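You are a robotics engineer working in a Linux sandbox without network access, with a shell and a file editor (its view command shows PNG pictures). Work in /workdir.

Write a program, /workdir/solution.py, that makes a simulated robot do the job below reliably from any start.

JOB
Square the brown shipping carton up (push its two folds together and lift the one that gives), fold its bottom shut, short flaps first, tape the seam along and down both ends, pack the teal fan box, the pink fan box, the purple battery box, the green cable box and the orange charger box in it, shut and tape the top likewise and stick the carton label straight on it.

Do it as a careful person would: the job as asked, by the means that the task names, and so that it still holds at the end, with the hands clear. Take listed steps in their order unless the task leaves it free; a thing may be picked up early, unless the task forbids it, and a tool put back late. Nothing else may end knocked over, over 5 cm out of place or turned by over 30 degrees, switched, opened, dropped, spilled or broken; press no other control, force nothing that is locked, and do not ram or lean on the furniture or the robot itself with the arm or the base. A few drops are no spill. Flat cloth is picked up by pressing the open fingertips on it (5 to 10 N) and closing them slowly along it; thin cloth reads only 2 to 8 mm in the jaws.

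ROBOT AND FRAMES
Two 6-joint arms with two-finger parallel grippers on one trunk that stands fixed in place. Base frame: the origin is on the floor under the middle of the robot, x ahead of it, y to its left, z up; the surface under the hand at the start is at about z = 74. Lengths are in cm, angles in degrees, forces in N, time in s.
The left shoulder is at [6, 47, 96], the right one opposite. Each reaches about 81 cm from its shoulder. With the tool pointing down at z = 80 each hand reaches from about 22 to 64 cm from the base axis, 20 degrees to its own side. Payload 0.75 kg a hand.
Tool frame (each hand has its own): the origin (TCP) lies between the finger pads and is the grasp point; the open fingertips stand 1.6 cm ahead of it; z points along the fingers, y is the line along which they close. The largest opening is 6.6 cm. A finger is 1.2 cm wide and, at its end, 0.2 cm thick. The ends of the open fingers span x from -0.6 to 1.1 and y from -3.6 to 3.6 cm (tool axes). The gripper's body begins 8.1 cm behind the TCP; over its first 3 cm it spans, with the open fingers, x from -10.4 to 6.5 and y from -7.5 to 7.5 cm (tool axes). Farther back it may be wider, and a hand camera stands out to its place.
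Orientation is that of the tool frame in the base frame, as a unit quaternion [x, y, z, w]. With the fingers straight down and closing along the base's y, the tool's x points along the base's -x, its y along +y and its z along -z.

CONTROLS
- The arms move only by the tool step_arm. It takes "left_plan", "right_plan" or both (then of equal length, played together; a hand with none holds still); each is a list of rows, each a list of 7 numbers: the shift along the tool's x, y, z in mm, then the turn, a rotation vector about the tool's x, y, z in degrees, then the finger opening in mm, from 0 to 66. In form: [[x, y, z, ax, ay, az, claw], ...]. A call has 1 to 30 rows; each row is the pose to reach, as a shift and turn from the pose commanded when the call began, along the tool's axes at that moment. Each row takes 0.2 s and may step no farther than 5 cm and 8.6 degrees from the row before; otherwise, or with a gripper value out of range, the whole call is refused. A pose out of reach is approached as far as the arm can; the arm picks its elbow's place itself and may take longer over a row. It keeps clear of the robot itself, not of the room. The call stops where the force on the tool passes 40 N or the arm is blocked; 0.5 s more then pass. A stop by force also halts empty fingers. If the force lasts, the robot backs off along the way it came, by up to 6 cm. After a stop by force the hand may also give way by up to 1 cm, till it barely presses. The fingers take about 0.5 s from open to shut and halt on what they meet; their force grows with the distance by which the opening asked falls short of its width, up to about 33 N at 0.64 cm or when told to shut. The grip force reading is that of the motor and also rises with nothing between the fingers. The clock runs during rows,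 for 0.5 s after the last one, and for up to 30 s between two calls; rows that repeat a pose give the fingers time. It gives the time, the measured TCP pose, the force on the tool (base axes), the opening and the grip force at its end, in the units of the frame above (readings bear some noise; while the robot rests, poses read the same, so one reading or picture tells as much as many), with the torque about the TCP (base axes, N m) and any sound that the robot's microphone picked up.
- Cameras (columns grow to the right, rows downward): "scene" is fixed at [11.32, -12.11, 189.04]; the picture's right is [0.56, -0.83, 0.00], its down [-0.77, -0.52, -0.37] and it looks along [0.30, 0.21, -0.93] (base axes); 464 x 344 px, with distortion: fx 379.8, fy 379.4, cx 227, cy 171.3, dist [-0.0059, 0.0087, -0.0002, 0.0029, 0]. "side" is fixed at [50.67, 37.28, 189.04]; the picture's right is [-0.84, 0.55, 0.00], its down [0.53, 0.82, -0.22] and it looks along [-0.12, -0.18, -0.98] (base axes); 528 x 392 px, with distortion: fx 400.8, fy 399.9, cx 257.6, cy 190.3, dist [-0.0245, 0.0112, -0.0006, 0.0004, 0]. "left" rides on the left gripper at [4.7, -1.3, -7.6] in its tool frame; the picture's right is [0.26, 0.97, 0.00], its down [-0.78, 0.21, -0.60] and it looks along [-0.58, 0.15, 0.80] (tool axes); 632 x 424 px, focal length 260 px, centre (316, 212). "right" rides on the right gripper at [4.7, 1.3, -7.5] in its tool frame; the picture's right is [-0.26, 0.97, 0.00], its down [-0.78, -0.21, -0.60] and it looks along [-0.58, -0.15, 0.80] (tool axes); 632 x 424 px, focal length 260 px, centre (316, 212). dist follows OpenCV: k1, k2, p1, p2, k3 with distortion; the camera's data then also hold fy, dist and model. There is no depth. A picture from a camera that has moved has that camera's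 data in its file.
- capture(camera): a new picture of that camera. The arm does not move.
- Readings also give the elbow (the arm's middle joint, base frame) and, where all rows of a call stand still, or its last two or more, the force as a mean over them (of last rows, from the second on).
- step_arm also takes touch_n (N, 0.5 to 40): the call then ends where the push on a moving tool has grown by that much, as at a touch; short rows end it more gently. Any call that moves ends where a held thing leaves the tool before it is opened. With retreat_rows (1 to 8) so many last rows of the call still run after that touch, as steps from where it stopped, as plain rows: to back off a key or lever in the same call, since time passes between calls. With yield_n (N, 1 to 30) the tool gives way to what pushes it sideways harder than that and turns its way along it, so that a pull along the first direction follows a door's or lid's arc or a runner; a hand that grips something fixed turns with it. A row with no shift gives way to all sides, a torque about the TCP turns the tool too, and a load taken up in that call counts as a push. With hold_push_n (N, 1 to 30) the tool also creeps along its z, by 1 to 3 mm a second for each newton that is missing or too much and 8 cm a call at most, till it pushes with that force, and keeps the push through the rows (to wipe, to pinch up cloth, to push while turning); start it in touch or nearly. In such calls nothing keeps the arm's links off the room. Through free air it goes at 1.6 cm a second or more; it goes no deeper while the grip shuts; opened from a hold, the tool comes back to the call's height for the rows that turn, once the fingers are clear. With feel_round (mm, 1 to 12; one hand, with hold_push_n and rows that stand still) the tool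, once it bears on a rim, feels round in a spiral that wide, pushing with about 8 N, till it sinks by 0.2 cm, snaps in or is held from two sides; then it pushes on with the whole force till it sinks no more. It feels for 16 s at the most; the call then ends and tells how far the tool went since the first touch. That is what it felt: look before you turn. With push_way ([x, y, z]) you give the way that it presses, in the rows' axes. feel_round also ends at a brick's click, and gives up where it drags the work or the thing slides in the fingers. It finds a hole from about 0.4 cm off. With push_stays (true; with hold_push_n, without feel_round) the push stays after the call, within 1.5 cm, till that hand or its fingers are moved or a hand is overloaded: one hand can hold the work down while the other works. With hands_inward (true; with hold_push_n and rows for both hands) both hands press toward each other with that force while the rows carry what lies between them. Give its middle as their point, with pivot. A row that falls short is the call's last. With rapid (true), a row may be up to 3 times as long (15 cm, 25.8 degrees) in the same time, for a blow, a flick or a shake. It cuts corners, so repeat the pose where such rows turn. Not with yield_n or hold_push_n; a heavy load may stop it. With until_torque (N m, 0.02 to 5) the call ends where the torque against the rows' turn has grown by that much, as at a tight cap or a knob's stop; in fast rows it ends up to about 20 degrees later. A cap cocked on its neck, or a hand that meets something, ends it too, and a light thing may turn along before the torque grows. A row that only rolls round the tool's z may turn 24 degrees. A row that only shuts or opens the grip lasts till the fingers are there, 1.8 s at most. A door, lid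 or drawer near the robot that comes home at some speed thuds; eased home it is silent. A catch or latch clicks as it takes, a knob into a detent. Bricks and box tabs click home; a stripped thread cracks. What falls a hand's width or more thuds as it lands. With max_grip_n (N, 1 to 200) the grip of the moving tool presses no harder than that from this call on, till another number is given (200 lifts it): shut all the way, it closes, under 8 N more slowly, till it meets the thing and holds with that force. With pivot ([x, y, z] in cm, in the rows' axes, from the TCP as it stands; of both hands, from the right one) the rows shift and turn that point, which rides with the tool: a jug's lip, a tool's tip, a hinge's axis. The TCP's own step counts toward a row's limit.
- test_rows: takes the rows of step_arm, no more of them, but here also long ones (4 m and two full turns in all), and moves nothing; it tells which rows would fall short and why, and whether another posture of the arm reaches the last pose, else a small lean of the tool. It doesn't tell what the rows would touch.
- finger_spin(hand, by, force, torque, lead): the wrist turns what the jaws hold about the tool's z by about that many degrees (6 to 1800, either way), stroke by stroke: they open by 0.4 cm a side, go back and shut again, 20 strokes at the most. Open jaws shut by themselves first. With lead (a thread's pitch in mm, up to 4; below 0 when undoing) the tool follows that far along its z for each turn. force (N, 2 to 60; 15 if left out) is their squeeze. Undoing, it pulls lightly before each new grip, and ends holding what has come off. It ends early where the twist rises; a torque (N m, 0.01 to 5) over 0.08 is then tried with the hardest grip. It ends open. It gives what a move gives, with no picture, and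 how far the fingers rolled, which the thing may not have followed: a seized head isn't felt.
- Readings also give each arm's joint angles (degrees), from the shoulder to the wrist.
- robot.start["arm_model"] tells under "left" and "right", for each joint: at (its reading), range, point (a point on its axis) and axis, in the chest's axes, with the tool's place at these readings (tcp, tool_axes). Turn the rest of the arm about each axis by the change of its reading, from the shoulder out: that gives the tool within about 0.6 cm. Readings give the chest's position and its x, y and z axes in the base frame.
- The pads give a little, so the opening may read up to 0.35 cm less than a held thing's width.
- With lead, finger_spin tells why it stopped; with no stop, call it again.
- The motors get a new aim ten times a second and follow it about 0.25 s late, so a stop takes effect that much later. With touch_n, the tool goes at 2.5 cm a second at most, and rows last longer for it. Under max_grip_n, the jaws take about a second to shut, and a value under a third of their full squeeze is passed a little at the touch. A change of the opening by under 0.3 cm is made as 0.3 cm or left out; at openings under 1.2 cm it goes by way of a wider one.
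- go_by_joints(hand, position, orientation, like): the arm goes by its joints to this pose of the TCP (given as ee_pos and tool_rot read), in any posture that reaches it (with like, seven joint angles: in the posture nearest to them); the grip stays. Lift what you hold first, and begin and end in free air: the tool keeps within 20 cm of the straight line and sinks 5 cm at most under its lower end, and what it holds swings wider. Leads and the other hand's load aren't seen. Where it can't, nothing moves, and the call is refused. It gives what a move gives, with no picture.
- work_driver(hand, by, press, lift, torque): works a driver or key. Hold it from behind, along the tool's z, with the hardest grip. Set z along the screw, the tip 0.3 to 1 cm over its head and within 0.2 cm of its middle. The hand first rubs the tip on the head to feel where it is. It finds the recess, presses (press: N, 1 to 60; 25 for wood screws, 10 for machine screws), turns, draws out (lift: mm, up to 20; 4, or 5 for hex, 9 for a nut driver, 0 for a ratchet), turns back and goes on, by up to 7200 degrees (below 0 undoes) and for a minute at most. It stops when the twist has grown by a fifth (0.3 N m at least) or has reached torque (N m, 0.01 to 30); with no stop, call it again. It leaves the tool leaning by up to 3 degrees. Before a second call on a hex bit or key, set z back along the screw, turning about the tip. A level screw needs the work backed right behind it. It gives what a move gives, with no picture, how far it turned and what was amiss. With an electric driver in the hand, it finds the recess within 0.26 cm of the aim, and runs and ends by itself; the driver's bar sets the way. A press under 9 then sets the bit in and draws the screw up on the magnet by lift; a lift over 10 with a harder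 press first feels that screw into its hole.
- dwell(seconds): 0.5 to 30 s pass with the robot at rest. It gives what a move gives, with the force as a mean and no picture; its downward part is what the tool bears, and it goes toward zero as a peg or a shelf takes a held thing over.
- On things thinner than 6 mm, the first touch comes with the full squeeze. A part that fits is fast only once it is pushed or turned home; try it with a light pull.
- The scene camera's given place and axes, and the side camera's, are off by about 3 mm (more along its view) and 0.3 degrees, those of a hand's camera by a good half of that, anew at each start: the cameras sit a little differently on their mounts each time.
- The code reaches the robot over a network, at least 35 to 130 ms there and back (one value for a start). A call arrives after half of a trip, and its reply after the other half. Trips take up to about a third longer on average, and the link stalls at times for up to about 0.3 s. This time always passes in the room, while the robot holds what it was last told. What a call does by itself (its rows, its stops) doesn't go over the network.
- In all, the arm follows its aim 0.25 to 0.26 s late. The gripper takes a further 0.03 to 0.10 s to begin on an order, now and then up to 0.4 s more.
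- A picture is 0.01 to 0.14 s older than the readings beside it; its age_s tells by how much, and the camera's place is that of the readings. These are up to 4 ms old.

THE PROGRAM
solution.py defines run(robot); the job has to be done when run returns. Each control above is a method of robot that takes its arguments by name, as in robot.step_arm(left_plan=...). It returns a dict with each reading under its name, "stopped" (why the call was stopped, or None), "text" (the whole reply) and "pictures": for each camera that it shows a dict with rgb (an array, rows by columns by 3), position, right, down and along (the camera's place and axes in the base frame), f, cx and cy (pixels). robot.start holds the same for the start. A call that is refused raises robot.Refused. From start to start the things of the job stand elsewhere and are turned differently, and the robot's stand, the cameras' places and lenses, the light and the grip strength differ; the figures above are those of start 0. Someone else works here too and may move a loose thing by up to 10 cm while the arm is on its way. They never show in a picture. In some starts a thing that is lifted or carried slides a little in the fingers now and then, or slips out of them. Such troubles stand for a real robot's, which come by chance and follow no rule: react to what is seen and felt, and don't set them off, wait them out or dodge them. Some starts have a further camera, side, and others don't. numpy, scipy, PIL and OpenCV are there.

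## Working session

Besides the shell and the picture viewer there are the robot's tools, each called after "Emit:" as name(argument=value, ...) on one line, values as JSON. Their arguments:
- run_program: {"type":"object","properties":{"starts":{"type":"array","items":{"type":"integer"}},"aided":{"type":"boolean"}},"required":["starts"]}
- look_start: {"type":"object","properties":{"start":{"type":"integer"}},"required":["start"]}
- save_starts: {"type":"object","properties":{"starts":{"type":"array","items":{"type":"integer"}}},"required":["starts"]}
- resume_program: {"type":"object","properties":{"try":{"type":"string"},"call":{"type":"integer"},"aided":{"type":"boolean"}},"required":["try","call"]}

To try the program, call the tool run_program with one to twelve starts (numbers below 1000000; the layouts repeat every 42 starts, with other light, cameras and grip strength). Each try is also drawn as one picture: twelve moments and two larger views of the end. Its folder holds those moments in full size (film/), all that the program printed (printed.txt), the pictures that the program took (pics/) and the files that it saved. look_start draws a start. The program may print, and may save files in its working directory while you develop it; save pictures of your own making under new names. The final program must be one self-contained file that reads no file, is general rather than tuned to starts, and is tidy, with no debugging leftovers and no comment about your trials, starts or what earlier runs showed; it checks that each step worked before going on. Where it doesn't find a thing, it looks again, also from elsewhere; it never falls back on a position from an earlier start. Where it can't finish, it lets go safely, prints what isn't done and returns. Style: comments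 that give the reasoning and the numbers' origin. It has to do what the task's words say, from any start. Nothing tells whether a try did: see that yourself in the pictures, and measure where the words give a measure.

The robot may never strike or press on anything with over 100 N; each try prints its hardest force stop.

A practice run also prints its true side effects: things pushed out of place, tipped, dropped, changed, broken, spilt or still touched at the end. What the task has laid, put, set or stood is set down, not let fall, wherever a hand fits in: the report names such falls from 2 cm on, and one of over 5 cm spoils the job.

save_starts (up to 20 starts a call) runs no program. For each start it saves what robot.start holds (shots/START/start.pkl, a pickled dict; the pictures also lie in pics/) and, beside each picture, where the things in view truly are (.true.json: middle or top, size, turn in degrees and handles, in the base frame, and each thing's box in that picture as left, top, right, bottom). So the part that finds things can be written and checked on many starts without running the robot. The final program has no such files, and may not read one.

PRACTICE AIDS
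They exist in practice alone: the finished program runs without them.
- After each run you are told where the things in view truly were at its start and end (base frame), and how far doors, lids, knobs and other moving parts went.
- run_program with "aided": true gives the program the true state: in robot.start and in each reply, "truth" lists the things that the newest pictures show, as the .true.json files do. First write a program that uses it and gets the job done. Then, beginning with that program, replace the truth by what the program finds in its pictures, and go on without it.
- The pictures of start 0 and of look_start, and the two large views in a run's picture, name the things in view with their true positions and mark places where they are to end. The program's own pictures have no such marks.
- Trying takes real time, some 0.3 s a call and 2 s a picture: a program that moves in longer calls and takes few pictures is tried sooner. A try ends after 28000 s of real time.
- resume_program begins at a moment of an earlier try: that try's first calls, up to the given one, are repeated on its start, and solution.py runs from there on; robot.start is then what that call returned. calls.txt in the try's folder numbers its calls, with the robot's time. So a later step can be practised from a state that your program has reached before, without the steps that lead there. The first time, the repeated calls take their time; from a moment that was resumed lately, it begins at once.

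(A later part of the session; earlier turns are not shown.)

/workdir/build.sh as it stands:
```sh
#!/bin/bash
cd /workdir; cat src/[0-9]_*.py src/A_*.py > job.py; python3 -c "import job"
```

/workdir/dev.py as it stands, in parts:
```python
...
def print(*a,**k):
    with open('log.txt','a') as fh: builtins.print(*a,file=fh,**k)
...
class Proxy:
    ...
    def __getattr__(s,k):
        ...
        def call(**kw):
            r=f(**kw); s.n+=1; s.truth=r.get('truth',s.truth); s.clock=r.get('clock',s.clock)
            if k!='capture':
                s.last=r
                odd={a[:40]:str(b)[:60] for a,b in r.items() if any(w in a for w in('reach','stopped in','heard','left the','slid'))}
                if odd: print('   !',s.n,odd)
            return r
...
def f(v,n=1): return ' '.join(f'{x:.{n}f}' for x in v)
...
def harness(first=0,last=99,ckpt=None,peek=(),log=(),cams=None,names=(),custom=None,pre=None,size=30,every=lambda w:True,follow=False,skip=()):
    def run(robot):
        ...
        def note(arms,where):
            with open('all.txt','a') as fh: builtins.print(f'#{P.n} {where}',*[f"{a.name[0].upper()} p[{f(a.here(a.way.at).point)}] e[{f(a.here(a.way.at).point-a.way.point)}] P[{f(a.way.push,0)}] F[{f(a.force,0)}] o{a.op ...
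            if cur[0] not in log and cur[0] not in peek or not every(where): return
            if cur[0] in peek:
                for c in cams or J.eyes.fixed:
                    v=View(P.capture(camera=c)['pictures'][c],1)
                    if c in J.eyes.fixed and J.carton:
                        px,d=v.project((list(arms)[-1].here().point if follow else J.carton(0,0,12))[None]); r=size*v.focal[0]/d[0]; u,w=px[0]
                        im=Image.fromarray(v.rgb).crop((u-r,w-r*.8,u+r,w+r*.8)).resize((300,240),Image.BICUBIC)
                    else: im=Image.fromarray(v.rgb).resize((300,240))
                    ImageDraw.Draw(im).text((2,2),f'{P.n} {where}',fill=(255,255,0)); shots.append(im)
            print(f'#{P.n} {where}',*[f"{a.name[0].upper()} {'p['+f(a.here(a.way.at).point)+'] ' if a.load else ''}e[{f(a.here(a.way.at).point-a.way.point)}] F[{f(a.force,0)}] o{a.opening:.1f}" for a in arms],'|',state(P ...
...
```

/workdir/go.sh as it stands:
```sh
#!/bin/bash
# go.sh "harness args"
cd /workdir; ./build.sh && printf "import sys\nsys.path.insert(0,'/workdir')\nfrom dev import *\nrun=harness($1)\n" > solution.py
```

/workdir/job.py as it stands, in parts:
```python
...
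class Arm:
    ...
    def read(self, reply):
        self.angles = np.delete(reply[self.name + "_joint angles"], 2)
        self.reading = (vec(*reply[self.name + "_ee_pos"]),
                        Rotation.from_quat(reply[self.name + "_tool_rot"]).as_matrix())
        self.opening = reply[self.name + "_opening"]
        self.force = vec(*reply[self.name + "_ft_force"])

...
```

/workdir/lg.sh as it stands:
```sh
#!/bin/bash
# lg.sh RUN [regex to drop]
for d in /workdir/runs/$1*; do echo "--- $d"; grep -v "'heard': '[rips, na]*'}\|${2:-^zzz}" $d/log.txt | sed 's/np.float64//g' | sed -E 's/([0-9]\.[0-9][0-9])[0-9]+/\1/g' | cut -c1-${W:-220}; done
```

```bash
cd /workdir; python3 - <<'E'
import pickle,glob,itertools
o=pickle.load(open(glob.glob('runs/116*/plate.pkl')[0],'rb'))
for k,g in itertools.groupby(o,key=lambda r:r[:4]+r[5:6]):
    print(*k,'|',' '.join(f"{r[4]}:"+('-' if r[6] is None else f"{r[6]:.1f}"+('' if 'body' in r[7] else '*')) for r in g))
print({r[7] for r in o})
E
```

```text
left 0 4 0 5 | 29:86.7 26:89.5 23:89.6 20:89.5 18:89.5 16:89.5 14:89.5
left 0 4 0 10 | 29:86.6 26:89.6 23:89.6 20:89.5 18:89.5 16:89.5 14:89.5
left 0 4 0 15 | 29:86.4 26:89.6 23:89.6 20:89.5 18:89.6 16:89.5 14:89.5
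left 0 4 0 20 | 29:86.4 26:89.6 23:89.6 20:89.6 18:89.6 16:89.5 14:89.5
left 0 4 0 25 | 29:87.6* 26:89.5 23:89.6 20:89.5 18:89.5 16:89.5 14:89.5
left 0 14 0 10 | 29:84.2 26:87.9 23:87.9 20:87.9 18:87.9 16:88.0 14:88.0
left 0 14 0 15 | 29:84.0 26:87.9 23:87.9 20:87.9 18:87.9 16:88.0 14:88.0
left 0 14 0 20 | 29:84.1 26:88.0 23:87.9 20:87.9 18:88.0 16:88.0 14:88.0
left 0 90 0 5 | 23:76.7 21:76.7 19:83.4 17:85.4 15:85.4
left 0 90 0 15 | 23:76.6 21:76.7 19:83.4 17:85.4 15:85.4
left 0 90 0 22 | 23:76.7 21:76.7 19:83.4 17:85.4 15:85.4
left 0 90 0 28 | 23:76.7 21:76.7 19:83.4 17:85.3 15:85.3
left 0 90 0 34 | 23:76.6 21:76.6 19:83.1 17:85.3 15:86.7
left 0 90 0 40 | 23:76.7 21:76.7 19:83.9 17:90.5 15:92.8
left 0 90 0 47 | 23:79.2 21:82.6 19:85.1 17:91.1 15:93.3
left 0 90 0 55 | 23:76.7 21:81.2 19:84.6 17:90.8 15:93.0
right 0 4 0 -5 | 29:86.8 26:89.5 23:89.5 20:89.5 18:89.5 16:89.5 14:89.5
right 0 4 0 -10 | 29:86.6 26:89.6 23:89.6 20:89.5 18:89.5 16:89.5 14:89.5
right 0 4 0 -15 | 29:86.4 26:89.6 23:89.6 20:89.5 18:89.6 16:89.5 14:89.5
right 0 4 0 -20 | 29:86.4 26:89.6 23:89.5 20:89.6 18:89.5 16:89.5 14:89.5
right 0 4 0 -25 | 29:87.7* 26:89.6 23:89.5 20:89.5 18:89.5 16:89.5 14:89.5
right 0 14 0 -10 | 29:84.2 26:88.0 23:87.9 20:87.9 18:87.9 16:88.0 14:88.0
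right 0 14 0 -15 | 29:84.0 26:88.0 23:87.9 20:87.9 18:87.9 16:88.0 14:88.0
right 0 14 0 -20 | 29:84.0 26:88.0 23:87.9 20:87.9 18:87.9 16:88.0 14:88.0
right 0 90 0 -5 | 23:76.7 21:76.7 19:83.3 17:85.4 15:85.4
right 0 90 0 -15 | 23:76.6 21:76.7 19:83.4 17:85.3 15:85.4
right 0 90 0 -22 | 23:76.7 21:76.7 19:83.4 17:85.4 15:85.4
right 0 90 0 -28 | 23:76.6 21:76.6 19:83.4 17:85.4 15:85.3
right 0 90 0 -34 | 23:76.6 21:76.6 19:83.1 17:85.3 15:86.6
right 0 90 0 -40 | 23:76.7 21:76.7 19:83.7 17:90.5 15:92.8
right 0 90 0 -47 | 23:79.2 21:82.6 19:85.1 17:91.1 15:93.3
right 0 90 0 -55 | 23:76.7 21:81.4 19:84.6 17:90.8 15:92.9
{'joint 6 at its end (1 is at the shoulder)', "the arm would meet the robot's body"}
```

```bash
cd /workdir; sed -i 's/ P\[{f(a.way.push,0)}\] F\[{f(a.force,0)}\] o{a.opening:.2f}" for a in arms\],file=fh)/ P[{f(a.way.push,0)}] F[{f(a.force,0)}] o{a.opening:.2f} s[{f(a.sag)}]" for a in arms],file=fh)/' dev.py
python3 - <<'E'
p='/workdir/dev.py'; s=open(p).read()
s=s.replace("            r=f(**kw); s.n+=1;","            r=f(**kw); s.n+=1; s.kw=kw;")
s=s.replace("                if odd: print('   !',s.n,odd)","                if odd: print('   !',s.n,odd,*([[(f(r[h+'_ee_pos']),f(r[h+'_ft_force'],0)) for h in ('left','right')]] if set(odd)!={'heard'} else []))")
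open(p,'w').write(s)
E
./go.sh "0,2"
```

```text
(no output)
```

Emit:
run_program(starts=[101,102], aided=true)

```text
start 101: the program ran to its end; ended at 110 s after 66 calls; force stops 0; side effects: none; picture: runs/117_start101/film.png
truly, at the start (base frame, cm): brown shipping carton middle [36.2, 12.0, 74.2], turned -94.0 degrees; teal fan box middle [48.9, 31.9, 77.3], turned -178.0 degrees; brown shipping carton inside top [31.7, 12.4, 83.3], turned -94.0 degrees; pink fan box middle [51.9, 47.7, 77.3], turned -61.0 degrees; purple battery box middle [27.9, 32.0, 75.2], turned 135.0 degrees; green cable box middle [25.9, 43.4, 75.2], turned -89.0 degrees; orange charger box middle [37.4, 48.0, 75.7], turned -45.0 degrees; carton label middle [58.7, -40.3, 81.5], turned -97.0 degrees; brown shipping carton back bottom flap middle [25.3, -5.2, 75.2], turned to 0.0 degrees (shut 90.0, open 0.0); brown shipping carton front bottom flap middle [26.5, 12.7, 74.2], turned to 0.0 degrees (shut 90.0, open 0.0); brown shipping carton left bottom flap middle [27.2, 16.2, 74.9], turned to 0.0 degrees (shut 90.0, open 0.0); brown shipping carton back wall middle [34.9, -5.9, 75.2], turned to 178.0 degrees (shut 90.0, open 0.0); brown shipping carton left wall middle [36.4, 15.5, 74.9], turned to 2.0 degrees (shut 90.0, open 0.0); brown shipping carton right bottom flap middle [25.4, -8.8, 74.5], turned to -0.0 degrees (shut 90.0, open 0.0); brown shipping carton right wall middle [34.6, -9.4, 74.5], turned to 2.0 degrees (shut 90.0, open 0.0); brown shipping carton back top flap middle [44.5, -6.6, 75.2], turned to 0.0 degrees (shut 90.0, open 0.0)
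truly, at the end (base frame, cm): brown shipping carton middle [25.4, 4.1, 88.1], turned -90.0 degrees; teal fan box middle [49.0, 31.9, 77.3], turned -178.0 degrees; brown shipping carton inside top [34.6, 4.0, 92.6], turned -90.0 degrees; pink fan box middle [51.9, 47.7, 77.3], turned -61.0 degrees; purple battery box middle [27.9, 32.0, 75.2], turned 135.0 degrees; green cable box middle [25.9, 43.4, 75.2], turned -89.0 degrees; orange charger box middle [37.4, 48.0, 75.7], turned -45.0 degrees; carton label middle [58.7, -40.3, 81.5], turned -97.0 degrees; brown shipping carton left bottom flap middle [34.7, 16.6, 97.4], turned to -0.4 degrees (shut 90.0, open 0.0); brown shipping carton right bottom flap middle [34.6, -8.8, 97.4], turned to -0.5 degrees (shut 90.0, open 0.0); brown shipping carton left wall middle [34.7, 16.6, 88.1], turned to 89.1 degrees (shut 90.0, open 0.0); brown shipping carton right wall middle [34.6, -8.8, 88.1], turned to 89.1 degrees (shut 90.0, open 0.0); brown shipping carton front bottom flap middle [25.4, 4.1, 97.8], turned to 0.1 degrees (shut 90.0, open 0.0); brown shipping carton back bottom flap middle [43.8, 3.8, 97.8], turned to 0.0 degrees (shut 90.0, open 0.0); brown shipping carton left top flap middle [34.7, 16.6, 78.9], turned to 0.0 degrees (shut 90.0, open 0.0); brown shipping carton right top flap middle [34.6, -8.8, 78.9], turned to -0.0 degrees (shut 90.0, open 0.0)
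truly, parts that move: brown shipping carton back bottom flap turns from 90 (shut) to 0 (open) degrees: 0 at the start, 0 to 0 on the way, 0 at the end; brown shipping carton front bottom flap turns from 90 (shut) to 0 (open) degrees: 0 at the start, 0 to 0.1 on the way, 0.1 at the end; brown shipping carton left bottom flap turns from 90 (shut) to 0 (open) degrees: 0 at the start, -1 to 0 on the way, -0.4 at the end; brown shipping carton back wall turns from 90 (shut) to 0 (open) degrees: 178 at the start, 45 to 178 on the way, 90.9 at the end; brown shipping carton left wall turns from 90 (shut) to 0 (open) degrees: 2 at the start, 2 to 135 on the way, 89.1 at the end; brown shipping carton right bottom flap turns from 90 (shut) to 0 (open) degrees: -0 at the start, -0.5 to -0 on the way, -0.5 at the end; brown shipping carton right wall turns from 90 (shut) to 0 (open) degrees: 2 at the start, 2 to 135 on the way, 89.1 at the end; brown shipping carton back top flap turns from 90 (shut) to 0 (open) degrees: 0 at the start, 0 to 0 on the way, 0 at the end

start 102: the program ran to its end; ended at 125 s after 74 calls; force stops 0; side effects: none; picture: runs/117_start102/film.png
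truly, at the start (base frame, cm): brown shipping carton middle [31.4, 11.9, 74.2], turned -86.0 degrees; teal fan box middle [46.1, 33.6, 77.3], turned 7.0 degrees; brown shipping carton inside top [27.0, 11.6, 83.3], turned -86.0 degrees; pink fan box middle [47.3, 42.6, 77.3], turned 2.0 degrees; purple battery box middle [37.8, 52.5, 75.2], turned 69.0 degrees; green cable box middle [24.9, 30.8, 75.2], turned 73.0 degrees; orange charger box middle [28.4, 48.0, 75.7], turned -68.0 degrees; carton label middle [61.4, -36.2, 81.5], turned -89.0 degrees; brown shipping carton back wall middle [32.7, -6.0, 75.2], turned to 178.0 degrees (shut 90.0, open 0.0); brown shipping carton back bottom flap middle [23.1, -6.7, 75.2], turned to 0.0 degrees (shut 90.0, open 0.0); brown shipping carton right wall middle [33.0, -9.5, 74.5], turned to 2.0 degrees (shut 90.0, open 0.0); brown shipping carton right bottom flap middle [23.7, -10.2, 74.5], turned to -0.0 degrees (shut 90.0, open 0.0); brown shipping carton front bottom flap middle [21.8, 11.2, 74.2], turned to 0.0 degrees (shut 90.0, open 0.0); brown shipping carton back top flap middle [42.3, -5.3, 75.2], turned to 0.0 degrees (shut 90.0, open 0.0); brown shipping carton left wall middle [31.2, 15.4, 74.9], turned to 2.0 degrees (shut 90.0, open 0.0); brown shipping carton left bottom flap middle [21.9, 14.8, 74.9], turned to 0.0 degrees (shut 90.0, open 0.0)
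truly, at the end (base frame, cm): brown shipping carton middle [26.3, 4.2, 88.1], turned -91.0 degrees; teal fan box middle [46.1, 33.6, 77.3], turned 7.0 degrees; brown shipping carton inside top [35.5, 4.1, 92.6], turned -91.0 degrees; pink fan box middle [47.3, 42.6, 77.3], turned 2.0 degrees; purple battery box middle [37.8, 52.5, 75.2], turned 69.0 degrees; green cable box middle [24.9, 30.8, 75.2], turned 73.0 degrees; orange charger box middle [28.4, 48.0, 75.7], turned -68.0 degrees; carton label middle [61.4, -36.2, 81.5], turned -89.0 degrees; brown shipping carton right bottom flap middle [35.3, -8.7, 97.4], turned to -1.0 degrees (shut 90.0, open 0.0); brown shipping carton left bottom flap middle [35.7, 16.9, 97.4], turned to -1.5 degrees (shut 90.0, open 0.0); brown shipping carton right wall middle [35.4, -8.6, 88.1], turned to 89.6 degrees (shut 90.0, open 0.0); brown shipping carton left wall middle [35.7, 16.8, 88.1], turned to 89.6 degrees (shut 90.0, open 0.0); brown shipping carton front bottom flap middle [26.2, 4.2, 97.8], turned to -1.1 degrees (shut 90.0, open 0.0); brown shipping carton back bottom flap middle [44.7, 3.9, 97.8], turned to 0.0 degrees (shut 90.0, open 0.0); brown shipping carton right top flap middle [35.3, -8.6, 78.9], turned to 0.0 degrees (shut 90.0, open 0.0); brown shipping carton left top flap middle [35.7, 16.7, 78.9], turned to 0.1 degrees (shut 90.0, open 0.0)
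truly, parts that move: brown shipping carton back wall turns from 90 (shut) to 0 (open) degrees: 178 at the start, 45 to 178 on the way, 90.4 at the end; brown shipping carton back bottom flap turns from 90 (shut) to 0 (open) degrees: 0 at the start, 0 to 0 on the way, 0 at the end; brown shipping carton right wall turns from 90 (shut) to 0 (open) degrees: 2 at the start, 2 to 135 on the way, 89.6 at the end; brown shipping carton right bottom flap turns from 90 (shut) to 0 (open) degrees: -0 at the start, -1.9 to -0 on the way, -1 at the end; brown shipping carton front bottom flap turns from 90 (shut) to 0 (open) degrees: 0 at the start, -1.1 to 0 on the way, -1.1 at the end; brown shipping carton back top flap turns from 90 (shut) to 0 (open) degrees: 0 at the start, 0 to 0 on the way, 0 at the end; brown shipping carton left wall turns from 90 (shut) to 0 (open) degrees: 2 at the start, 2 to 135 on the way, 89.6 at the end; brown shipping carton left bottom flap turns from 90 (shut) to 0 (open) degrees: 0 at the start, -1.7 to 0.6 on the way, -1.5 at the end
```

```bash
cd /workdir; W=330 ./lg.sh 117; grep -A9 "go:97[01]" runs/117_start102/all.txt | head -12; grep "go:" runs/117_start101/all.txt | head -12
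```

```text
--- /workdir/runs/117_start101
== 0 finding the things: call 26 t=32 cpu=4 carton 35.3 3.2 -3 | C[36.2 12.0 74.2]-94/0 bw178 lw2 rw2
roomiest Place(x=(35.33), y=(3.17), yaw=(-3.16)) 0.0
tube [35.6  3.5 -3.4 91.4]
== 1 squaring the carton: call 53 t=87 cpu=1 carton 35.6 3.5 -3 | C[35.9 3.1 74.2]-94/0
roomiest Place(x=(34.0), y=(4.0), yaw=0.0) 0.0
== 2 standing it bottom up: call 66 t=110 cpu=0 carton 34.2 4.1 0 | C[25.4 4.1 88.1]-90/90
--- /workdir/runs/117_start102
== 0 finding the things: call 26 t=34 cpu=4 carton 32.4 2.2 5 | C[31.4 11.9 74.2]-86/0 bw178 lw2 rw2
roomiest Place(x=(33.36), y=(2.82), yaw=(4.64)) 0.0
roomiest Place(x=(33.36), y=(3.21), yaw=(5.58)) 0.0
tube [33.2  3.3  4.2 90.1]
== 1 squaring the carton: call 61 t=101 cpu=1 carton 33.2 3.3 4 | C[33.4 3.4 74.2]-85/0 lbf1
roomiest Place(x=(34.0), y=(4.0), yaw=0.0) 0.0
== 2 standing it bottom up: call 74 t=124 cpu=0 carton 35.6 3.8 -1 | C[26.3 4.2 88.1]-91/90 fbf-1 lbf-2 rbf-1
#39 go:971 L p[31.1 25.6 85.9] e[-0.1 -0.1 -0.1] P[0 0 0] F[1 -0 3] o0.00 s[0.1 1.0 0.0 0.1 0.1 -0.5] R p[35.7 -19.2 85.7] e[0.2 -0.2 -0.4] P[0 0 0] F[-4 -2 0] o0.00 s[0.0 1.0 0.5 -0.1 -0.3 0.1]
#40 go:971 L p[31.3 25.9 77.1] e[0.1 0.1 0.1] P[0 0 0] F[0 -0 2] o0.00 s[-0.1 0.9 0.1 -0.1 0.1 -0.0] R p[35.6 -18.8 77.2] e[0.0 0.2 0.1] P[0 0 0] F[0 -0 2] o0.00 s[0.2 1.0 0.3 -0.1 -0.2 0.1]
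#42 go:971 L p[31.3 24.9 74.2] e[0.1 0.1 0.2] P[2 -22 -3] F[-3 26 -0] o0.00 s[0.1 0.9 0.1 -0.1 -0.1 -0.1] R p[35.9 -17.9 75.9] e[0.5 0.0 -0.0] P[-2 22 0] F[6 -20 -2] o0.00 s[0.0 1.0 0.4 0.1 -0.3 -0.4]
#43 go:971 L p[31.0 24.8 74.3] e[-0.3 0.1 -0.2] P[1 -6 -1] F[2 2 -5] o0.00 s[0.1 0.9 0.1 -0.1 -0.1 -0.1] R p[34.8 -13.0 86.2] e[-0.1 0.1 0.1] P[-1 6 0] F[-0 -3 -3] o0.00 s[0.0 1.0 0.4 0.1 -0.3 -0.4]
#44 go:971 L p[31.1 26.1 74.1] e[-0.0 0.0 0.0] P[0 0 0] F[3 -1 -3] o0.00 s[0.1 0.9 0.1 -0.1 -0.1 -0.1] R p[35.7 -18.7 78.3] e[0.2 0.1 0.2] P[0 0 0] F[0 1 3] o0.00 s[0.0 1.0 0.4 0.1 -0.3 -0.4]
#45 prise:985 R p[35.6 -19.0 84.9] e[0.0 -0.1 -0.1] P[0 0 0] F[0 0 -4] o0.00 s[-0.1 1.3 0.2 0.1 0.1 -0.1]
#46 open_up:996 L p[30.9 25.6 83.0] e[-0.3 0.1 -0.0] P[0 0 0] F[-0 0 -3] o0.00 s[0.2 0.8 0.3 -0.3 0.2 0.5] R p[35.4 -18.5 85.2] e[-0.1 -0.1 0.1] P[0 0 0] F[-3 -3 1] o6.61 s[0.1 1.1 0.4 -0.2 0.1 0.1]
#47 open_up:996 L p[31.5 25.7 74.1] e[0.3 0.1 0.2] P[0 0 0] F[-10 10 21] o0.00 s[0.2 0.8 0.3 -0.3 0.2 0.5] R p[35.8 -18.3 76.1] e[0.3 0.1 0.2] P[0 0 0] F[-1 0 1] o6.61 s[0.1 1.1 0.4 -0.2 0.1 0.1]
#48 open_up:1001 L p[32.5 15.9 74.5] e[0.4 0.2 -0.0] P[0 -5 -1] F[-0 6 -1] o0.00 s[0.2 0.8 0.3 -0.3 0.2 0.5] R p[35.2 -12.0 90.2] e[0.3 -0.1 0.2] P[-0 5 0] F[-3 -10 1] o6.61 s[0.1 1.1 0.4 -0.2 0.1 0.1]
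#49 open_up:1005 R p[35.3 -12.0 89.8] e[0.4 -0.2 0.1] P[-0 3 -8] F[1 -3 13] o6.61 s[0.1 1.1 0.4 -0.2 0.1 0.1]
#50 open_up:1007 L p[31.8 18.9 96.2] e[-0.0 0.2 -0.3] P[0 0 0] F[0 -1 -3] o0.00 s[-0.0 0.7 0.9 -0.0 -0.3 0.3]
#51 overbend:1017 L p[32.5 7.7 96.2] e[-0.5 -0.1 -0.2] P[0 0 0] F[-3 5 -2] o0.00 s[0.3 0.6 1.5 0.3 -0.7 0.2]
#31 go:971 L p[36.6 25.7 85.8] e[0.1 -0.1 -0.2] P[0 0 0] F[0 -0 1] o0.00 s[-0.0 0.6 0.5 -0.1 -0.2 0.1] R p[33.9 -19.2 85.7] e[-0.2 0.0 -0.3] P[0 0 0] F[-2 -1 2] o0.00 s[-0.1 0.8 0.6 0.0 0.0 -0.3]
#32 go:971 L p[36.8 25.8 77.0] e[0.2 -0.0 -0.0] P[0 0 0] F[1 -1 1] o0.00 s[-0.0 0.9 -0.1 -0.7 0.2 0.5] R p[34.3 -19.1 77.2] e[0.2 0.1 0.2] P[0 0 0] F[0 2 1] o0.00 s[-0.1 0.8 0.1 -0.2 0.6 -0.1]
#34 go:971 L p[36.7 25.0 74.1] e[0.2 0.2 0.1] P[-1 -22 -3] F[0 26 -1] o0.00 s[-0.0 1.1 -0.0 -0.4 0.0 0.2] R p[34.7 -18.1 75.8] e[0.5 -0.0 -0.1] P[1 22 0] F[3 -22 -2] o0.00 s[-0.1 1.0 0.2 -0.2 -0.0 -0.2]
#35 go:971 L p[36.2 24.9 74.3] e[-0.3 0.1 -0.2] P[-0 -6 -1] F[4 3 -6] o0.00 s[-0.0 1.1 -0.0 -0.4 0.0 0.2] R p[34.5 -13.1 86.2] e[0.0 0.1 0.1] P[0 6 0] F[1 -5 -1] o0.00 s[-0.1 1.0 0.2 -0.2 -0.0 -0.2]
#36 go:971 L p[36.7 26.0 74.2] e[0.1 -0.1 0.1] P[0 0 0] F[3 -2 -4] o0.00 s[-0.0 1.1 -0.0 -0.4 0.0 0.2] R p[34.1 -18.8 78.3] e[0.0 0.2 0.2] P[0 0 0] F[1 1 2] o0.00 s[-0.1 1.0 0.2 -0.2 -0.0 -0.2]
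#54 go:1078 L p[18.9 17.2 98.3] e[0.1 0.3 -0.1] P[0 0 0] F[-1 -0 2] o4.98 s[0.2 0.6 0.1 0.3 -0.1 0.0] R p[17.2 -8.6 98.1] e[-0.0 -0.1 -0.3] P[0 0 0] F[2 -4 2] o5.00 s[0.1 0.8 0.2 0.4 -0.0 -0.3]
#55 go:1078 L p[18.9 17.0 90.4] e[0.2 0.2 0.0] P[0 0 0] F[0 3 2] o4.98 s[0.1 0.4 0.5 0.1 -0.2 0.1] R p[17.3 -8.6 90.3] e[0.1 -0.0 -0.1] P[0 0 0] F[0 -3 1] o5.00 s[-0.0 0.8 0.3 0.4 -0.1 0.0]
#56 go:1078 L p[24.9 16.6 89.7] e[0.1 0.0 -0.2] P[0 0 0] F[-1 1 1] o4.98 s[-0.1 0.7 0.5 0.0 -0.3 0.3] R p[23.2 -8.8 89.8] e[-0.0 0.1 -0.2] P[0 0 0] F[-0 4 -3] o5.00 s[0.0 1.1 0.1 0.4 0.0 0.2]
#58 go:1078 L p[40.4 16.6 99.9] e[-0.2 -0.1 -0.3] P[0 0 0] F[-4 3 -3] o0.23 s[0.2 0.8 0.8 -0.1 -0.4 0.1] R p[40.5 -8.7 100.0] e[-0.1 0.0 -0.2] P[0 0 0] F[-6 -6 -4] o0.25 s[0.2 1.0 0.6 0.2 -0.2 0.3]
#59 go:1078 L p[40.7 16.6 99.8] e[0.1 -0.1 0.3] P[0 0 0] F[2 -2 12] o0.23 s[0.2 0.8 0.8 -0.1 -0.4 0.1] R p[40.7 -8.8 100.0] e[0.1 -0.0 0.5] P[0 0 0] F[7 7 7] o0.25 s[0.2 1.0 0.6 0.2 -0.2 0.3]
```

```bash
cd /workdir && wc -l src/*.py dev.py && cat src/1_arms.py
```

```text
  348 src/1_arms.py
  290 src/2_eyes.py
  127 src/3_things.py
  133 src/4_bench.py
  266 src/5_carton.py
   73 src/6_flaps.py
  148 src/7_tape.py
  138 src/8_pack.py
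  103 src/9_label.py
   34 src/A_run.py
  107 dev.py
 1767 total
"""Squares, tapes, packs, shuts and labels the shipping carton.

Lengths are in cm, angles in degrees, forces in N, all in the base frame unless said otherwise.
"""
import itertools
from dataclasses import dataclass, field, replace
from functools import cached_property

import cv2
import numpy as np
from scipy.optimize import minimize
from scipy.spatial.transform import Rotation


class Trouble(Exception):
    """A step that cannot be finished."""


# ---------------------------------------------------------------------------------------------
# Geometry
# ---------------------------------------------------------------------------------------------

X, Y, Z = np.eye(3)
TABLE = 74.0


def vec(*values):
    return np.array(values, float)


def unit(v):
    return v / np.linalg.norm(v)


def turned(rotvec):
    """The rotation matrix of a rotation vector in degrees."""
    return cv2.Rodrigues(np.radians(np.asarray(rotvec, float)))[0]


def rot(axis, degrees):
    return turned(axis * degrees)


def rotvec(matrix):
    return Rotation.from_matrix(matrix).as_rotvec(degrees=True)


def sin(degrees):
    return np.sin(np.radians(degrees))


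def cos(degrees):
    return np.cos(np.radians(degrees))


def wrap(degrees, period=360):
    return (degrees + period / 2) % period - period / 2


def heading(v):
    return np.degrees(np.arctan2(v[1], v[0]))


@dataclass(frozen=True)
class Place:
    """A level frame on the table. Called with (x, y, height) it gives that point in the base frame."""
    x: float
    y: float
    yaw: float = 0.0

    @property
    def axes(self):
        return rot(Z, self.yaw)

    def __call__(self, x=0.0, y=0.0, z=0.0):
        return vec(self.x, self.y, TABLE) + self.axes @ vec(x, y, z)

    def local(self, points):
        return (points - self()) @ self.axes

    def moved(self, x=0.0, y=0.0, yaw=0.0):
        return Place(*self(x, y)[:2], self.yaw + yaw)

    def toward(self, other, share):
        return Place(*(a + (b - a) * share for a, b in zip(vars(self).values(), vars(other).values())))

    def distance(self, other):
        return np.hypot(self.x - other.x, self.y - other.y)


# ---------------------------------------------------------------------------------------------
# The arms
# ---------------------------------------------------------------------------------------------

# Links and joint ranges as robot.start["arm_model"] gives them. Its third joint never moves.
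UPPER_ARM, UPPER_ARM_LEAN, FOREARM, HAND = 30.594, 11.31, 30.0, 20.0
JOINT_RANGE = np.array([[-175, 175], [-104, 70], [2, 178], [-175, 175], [-105, 126], [-175, 175]])
LEVEL = np.column_stack([-Z, Y, X])  # the tool pointing ahead, its small camera underneath

# The joints are springs with friction: N m per radian, from how far they give under a known push,
# and the degrees by which each stays behind its aim.
STIFFNESS = vec(77, 265, 260, 44, 96, 10)
FRICTION_LAG = vec(0.17, 0.55, 0.27, 0.12, 0.2, 0.22)

TCP = vec(0, 0, 0)
TIP = vec(0, 0, 1.7)  # the fingertips, in the tool's axes
OPEN = 6.6


def pointing(azimuth, dip, roll=0):
    """Tool axes: pointing to that azimuth and so far below level. At roll 0 the fingers close level."""
    return rot(Z, azimuth) @ rot(Y, dip) @ LEVEL @ rot(Z, roll)


DOWN = pointing(0, 90)


@dataclass(frozen=True)
class Way:
    """A station on a hand's path: the point `at` of the tool stands at `point` and pushes with `push`."""
    point: np.ndarray
    axes: np.ndarray
    claw: float = None
    push: np.ndarray = field(default_factory=lambda: np.zeros(3))
    at: np.ndarray = field(default_factory=TIP.copy)
    cocked: bool = False  # the wrist bent upward; it starts bent downward

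    @property
    def tcp(self):
        return self.point - self.axes @ self.at

    def shifted(self, by, **changes):
        return replace(self, point=self.point + by, **changes)

    def backed(self, by, **changes):
        return self.shifted(-by * self.axes[:, 2], **changes)

    def toward(self, other, share):
        """On the straight way to the other station, turning about that one's tool point."""
        start = self.tcp + self.axes @ other.at
        return replace(other, point=start + (other.point - start) * share,
                       axes=self.axes @ turned(rotvec(self.axes.T @ other.axes) * share),
                       push=self.push + (other.push - self.push) * share)


class Arm:
    """One arm. Its poses are true ones: the readings with the joints' offsets put right."""

    def __init__(self, name):
        self.name = name
        self.side = 1 if name == "left" else -1  # the sign of y on this arm's side
        self.shoulder = vec(6, 47 * self.side, 96)
        self.offset = np.zeros(6)  # true minus read joint angles
        self.mount = np.zeros(6)   # shift and turn of the camera on the hand
        self.sag = np.zeros(6)     # where the joints come to rest in free air, less their aim
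        self.sense = np.zeros(6)   # the way each joint last turned
        self.load = None           # weight and centre (tool axes) of a heavy thing in the hand

    def read(self, reply):
        self.angles = np.delete(reply[self.name + "_joint angles"], 2)
        self.reading = (vec(*reply[self.name + "_ee_pos"]),
                        Rotation.from_quat(reply[self.name + "_tool_rot"]).as_matrix())
        self.opening = reply[self.name + "_opening"]
        self.force = vec(*reply[self.name + "_ft_force"])

    def restart(self, claw):
        """Goes on from where the arm stands, as the robot does after a stop."""
        self.sent = self.reading
        self.command = self.angles.astype(float)
        self.aim = self.wanted = self.angles + self.offset
        self.sense = np.zeros(6)
        self.way = replace(self.here(), claw=claw)

    def here(self, at=TIP):
        tcp, axes = self.forward(self.angles + self.offset)
        return Way(tcp + axes @ at, axes, at=at, cocked=self.angles[4] + self.offset[4] < 0)

    def chain(self, q):
        """Each joint's axis and a point on it, and the tool's axes."""
        m = -self.side
        base = rot(Z, m * q[0])
        elbow = self.shoulder + base @ rot(Y, q[1] + UPPER_ARM_LEAN) @ Z * UPPER_ARM
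        fore = base @ rot(Y, q[1] + q[2] - 90)
        wrist = elbow + fore @ X * FOREARM
        rolled = fore @ rot(X, m * q[3])
        tool = rolled @ rot(Y, q[4]) @ rot(X, m * q[5]) @ LEVEL
        axes = np.array([m * Z, base @ Y, base @ Y, m * fore @ X, rolled @ Y, m * tool @ Z])
        return axes, np.array([self.shoulder, self.shoulder, elbow, wrist, wrist, wrist]), tool

    def forward(self, q):
        _, points, tool = self.chain(q)
        return points[-1] + tool @ Z * HAND, tool

    def solve(self, way, spare=1.0):
        """The station's joint angles; None if one has under 4 degrees times `spare` left."""
        m = -self.side
        wrist = way.tcp - way.axes @ Z * HAND - self.shoulder
        out, span = np.hypot(*wrist[:2]), np.linalg.norm(wrist)
        if not 8 < span < UPPER_ARM + FOREARM - 0.2 * spare:
            return None
        rise = np.degrees(np.arctan2(wrist[2], out)
                          + np.arccos((UPPER_ARM ** 2 + span ** 2 - FOREARM ** 2) / (2 * UPPER_ARM * span)))
        slope = np.degrees(np.arctan2(wrist[2] - UPPER_ARM * sin(rise), out - UPPER_ARM * cos(rise)))
        w = (rot(Z, heading(wrist)) @ rot(Y, -slope)).T @ way.axes @ LEVEL.T
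        shoulder = 90 - rise - UPPER_ARM_LEAN
        q = vec(m * heading(wrist), shoulder, 90 - shoulder - slope, m * heading((-w[2, 0], w[1, 0])),
                np.degrees(np.arccos(np.clip(w[0, 0], -1, 1))), m * heading((w[0, 2], w[0, 1])))
        if way.cocked:
            q[3:] = wrap(q[3] + 180), -q[4], wrap(q[5] + 180)
        inside = (q > JOINT_RANGE[:, 0] + 4 * spare) & (q < JOINT_RANGE[:, 1] - 4 * spare)
        return q if inside.all() else None

    def joints(self, way):
        q = self.solve(way)
        if q is None:
            raise Trouble(f"the {self.name} hand does not reach {np.round(way.point)}")
        return q

    def reaching(self, way):
        """The station with the tool leaned away from the shoulder as far as the arm's length asks."""
        axis = unit(np.cross(way.point - self.shoulder, Z))
        leaned = (replace(way, axes=rot(axis, lean) @ way.axes) for lean in range(0, 45, 4))
        return next((station for station in leaned if self.solve(station, spare=4) is not None), way)

    def give(self, q, way):
        """The degrees by which the joints must be aimed beyond q for the push and the load."""
        axes, points, tool = self.chain(q)
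        tcp = points[-1] + tool @ Z * HAND
        forces = [(way.push, way.at)] + ([(self.load[0] * Z, self.load[1])] if self.load else [])
        torque = sum((np.cross(tcp + tool @ at - points, f) * axes).sum(1) / 100 for f, at in forces)
        return np.degrees(torque / STIFFNESS)

    def command_for(self, q, way):
        """The joint angles to ask for, so that the joints truly get to q."""
        wanted = q + self.give(q, way) - self.sag
        change = wanted - self.wanted
        self.sense = np.where(np.abs(change) > 0.02, np.sign(change), self.sense)
        self.aim, self.way, self.wanted = q, way, wanted
        return wanted + FRICTION_LAG * self.sense - self.offset


class Arms:
    """Moves both arms along stations, in rows that step_arm takes."""

    ROW_SHIFT, ROW_TURN, ROWS = 4.8, 8.3, 30  # a little under the limits of step_arm

    def __init__(self, robot):
        self.robot = robot
        self.left, self.right = self.both = Arm("left"), Arm("right")
        self.heard = []
        self.take(robot.start)
        for arm in self.both:
            arm.restart(min(arm.opening, OPEN))

    def take(self, reply):
        # A row that falls short shifts all later ones, so it counts as a stop.
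        self.stopped = reply["stopped"] or next((key for key in reply if "out of reach" in key), None)
        self.heard += [str(value) for key, value in reply.items() if "heard" in key]
        for arm in self.both:
            arm.read(reply)

    def zero(self):
        """Rows count from a commanded pose that no reading shows; go_by_joints sets it outright."""
        for arm in self.both:
            position, axes = arm.reading
            self.take(self.robot.go_by_joints(
                hand=arm.name, position=position.tolist(),
                orientation=Rotation.from_matrix(axes).as_quat().tolist()))
            arm.restart(arm.way.claw)
            arm.sent = position, axes

    def move(self, paths, step=3.0, turn=7.0, hold=0, swing=False, touching=False, **options):
        """Takes each arm of `paths` through its stations, at `step` cm and `turn` degrees a row.

        With `swing` the joints turn evenly instead of the tool going straight. Unless a hand pushes
        or is `touching`, what it falls short at the end is made good in the moves that follow.
        """
        paths = {arm: path if isinstance(path, list) else [path] for arm, path in paths.items()}
        commands = {arm: [] for arm in paths}
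        for leg in range(max(map(len, paths.values()))):
            ends, count = {}, 1
            for arm, path in paths.items():
                end = path[min(leg, len(path) - 1)]
                end = replace(end, claw=arm.way.claw) if end.claw is None else end
                ends[arm] = arm.way, arm.aim, end, arm.joints(end)
                count = max(count, np.linalg.norm(end.point - arm.way.toward(end, 0).point) / step,
                            np.linalg.norm(rotvec(arm.way.axes.T @ end.axes)) / turn,
                            np.linalg.norm(end.push - arm.way.push) / 4,
                            np.abs(ends[arm][3] - arm.aim).max() / 14)
            count = int(np.ceil(count - 1e-6))
            for arm, (start, q_start, end, q_end) in ends.items():
                for share in np.arange(1, count + 1) / count:
                    way = start.toward(end, share)
                    q = q_start + (q_end - q_start) * share if swing else arm.joints(way)
                    commands[arm].append((arm.command_for(q, way), way.claw))
        self.play({arm: rows + rows[-1:] * hold for arm, rows in commands.items()}, **options)
        for arm in paths:
            if not (self.stopped or touching or arm.way.push.any()):
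                arm.sag += 0.8 * np.clip(arm.angles + arm.offset - arm.aim, -1.5, 1.5)
        if self.stopped and "as much as was asked" not in self.stopped:
            raise Trouble(f"the arm was stopped: {self.stopped}")

    def play(self, commands, **options):
        """Sends rows of joint angles and openings, split where a row would be too long."""
        rows = {arm: [] for arm in commands}
        for row in zip(*commands.values()):
            for count in itertools.count(1):
                parts = {arm: [arm.forward(arm.command + (q - arm.command) * k / count)
                               for k in range(1, count + 1)] for arm, (q, _) in zip(commands, row)}
                if count > 30 or all(self.short([(rows[arm] or [arm.sent])[-1]] + poses)
                                     for arm, poses in parts.items()):
                    break
            for arm, (q, claw) in zip(commands, row):
                rows[arm] += [(*pose, claw) for pose in parts[arm]]
                arm.command = q
        for first in range(0, len(rows[arm]), self.ROWS):
            plans = {}
            for arm in commands:
                origin, axes = arm.sent
                chunk = rows[arm][first:first + self.ROWS]
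                plans[arm.name + "_plan"] = [
                    np.r_[(p - origin) @ axes * 10, rotvec(axes.T @ r), claw * 10].tolist() for p, r, claw in chunk]
                arm.sent = chunk[-1][:2]
            self.take(self.robot.step_arm(**plans, **options))
            if self.stopped:
                for arm in commands:
                    arm.restart(arm.way.claw)
                return

    def short(self, poses):
        return all(np.linalg.norm(b[0] - a[0]) < self.ROW_SHIFT
                   and np.linalg.norm(rotvec(a[1].T @ b[1])) < self.ROW_TURN for a, b in zip(poses, poses[1:]))

    def settle(self, *arms, within=0.25):
        """Repeats the last station until the hands truly stand there."""
        for _ in range(3):
            if all(np.linalg.norm(arm.here(arm.way.at).point - arm.way.point) < within for arm in arms):
                return
            self.move({arm: arm.way for arm in arms})

    def wait(self, seconds):
        self.take(self.robot.dwell(seconds=seconds))

    def grip(self, claw, *arms, **options):
        """Opens or shuts the fingers; such a row lasts until they are there."""
        for arm in arms:
            arm.way = replace(arm.way, claw=claw)
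        self.take(self.robot.step_arm(**{arm.name + "_plan": [[0] * 6 + [claw * 10]] for arm in arms}, **options))
```

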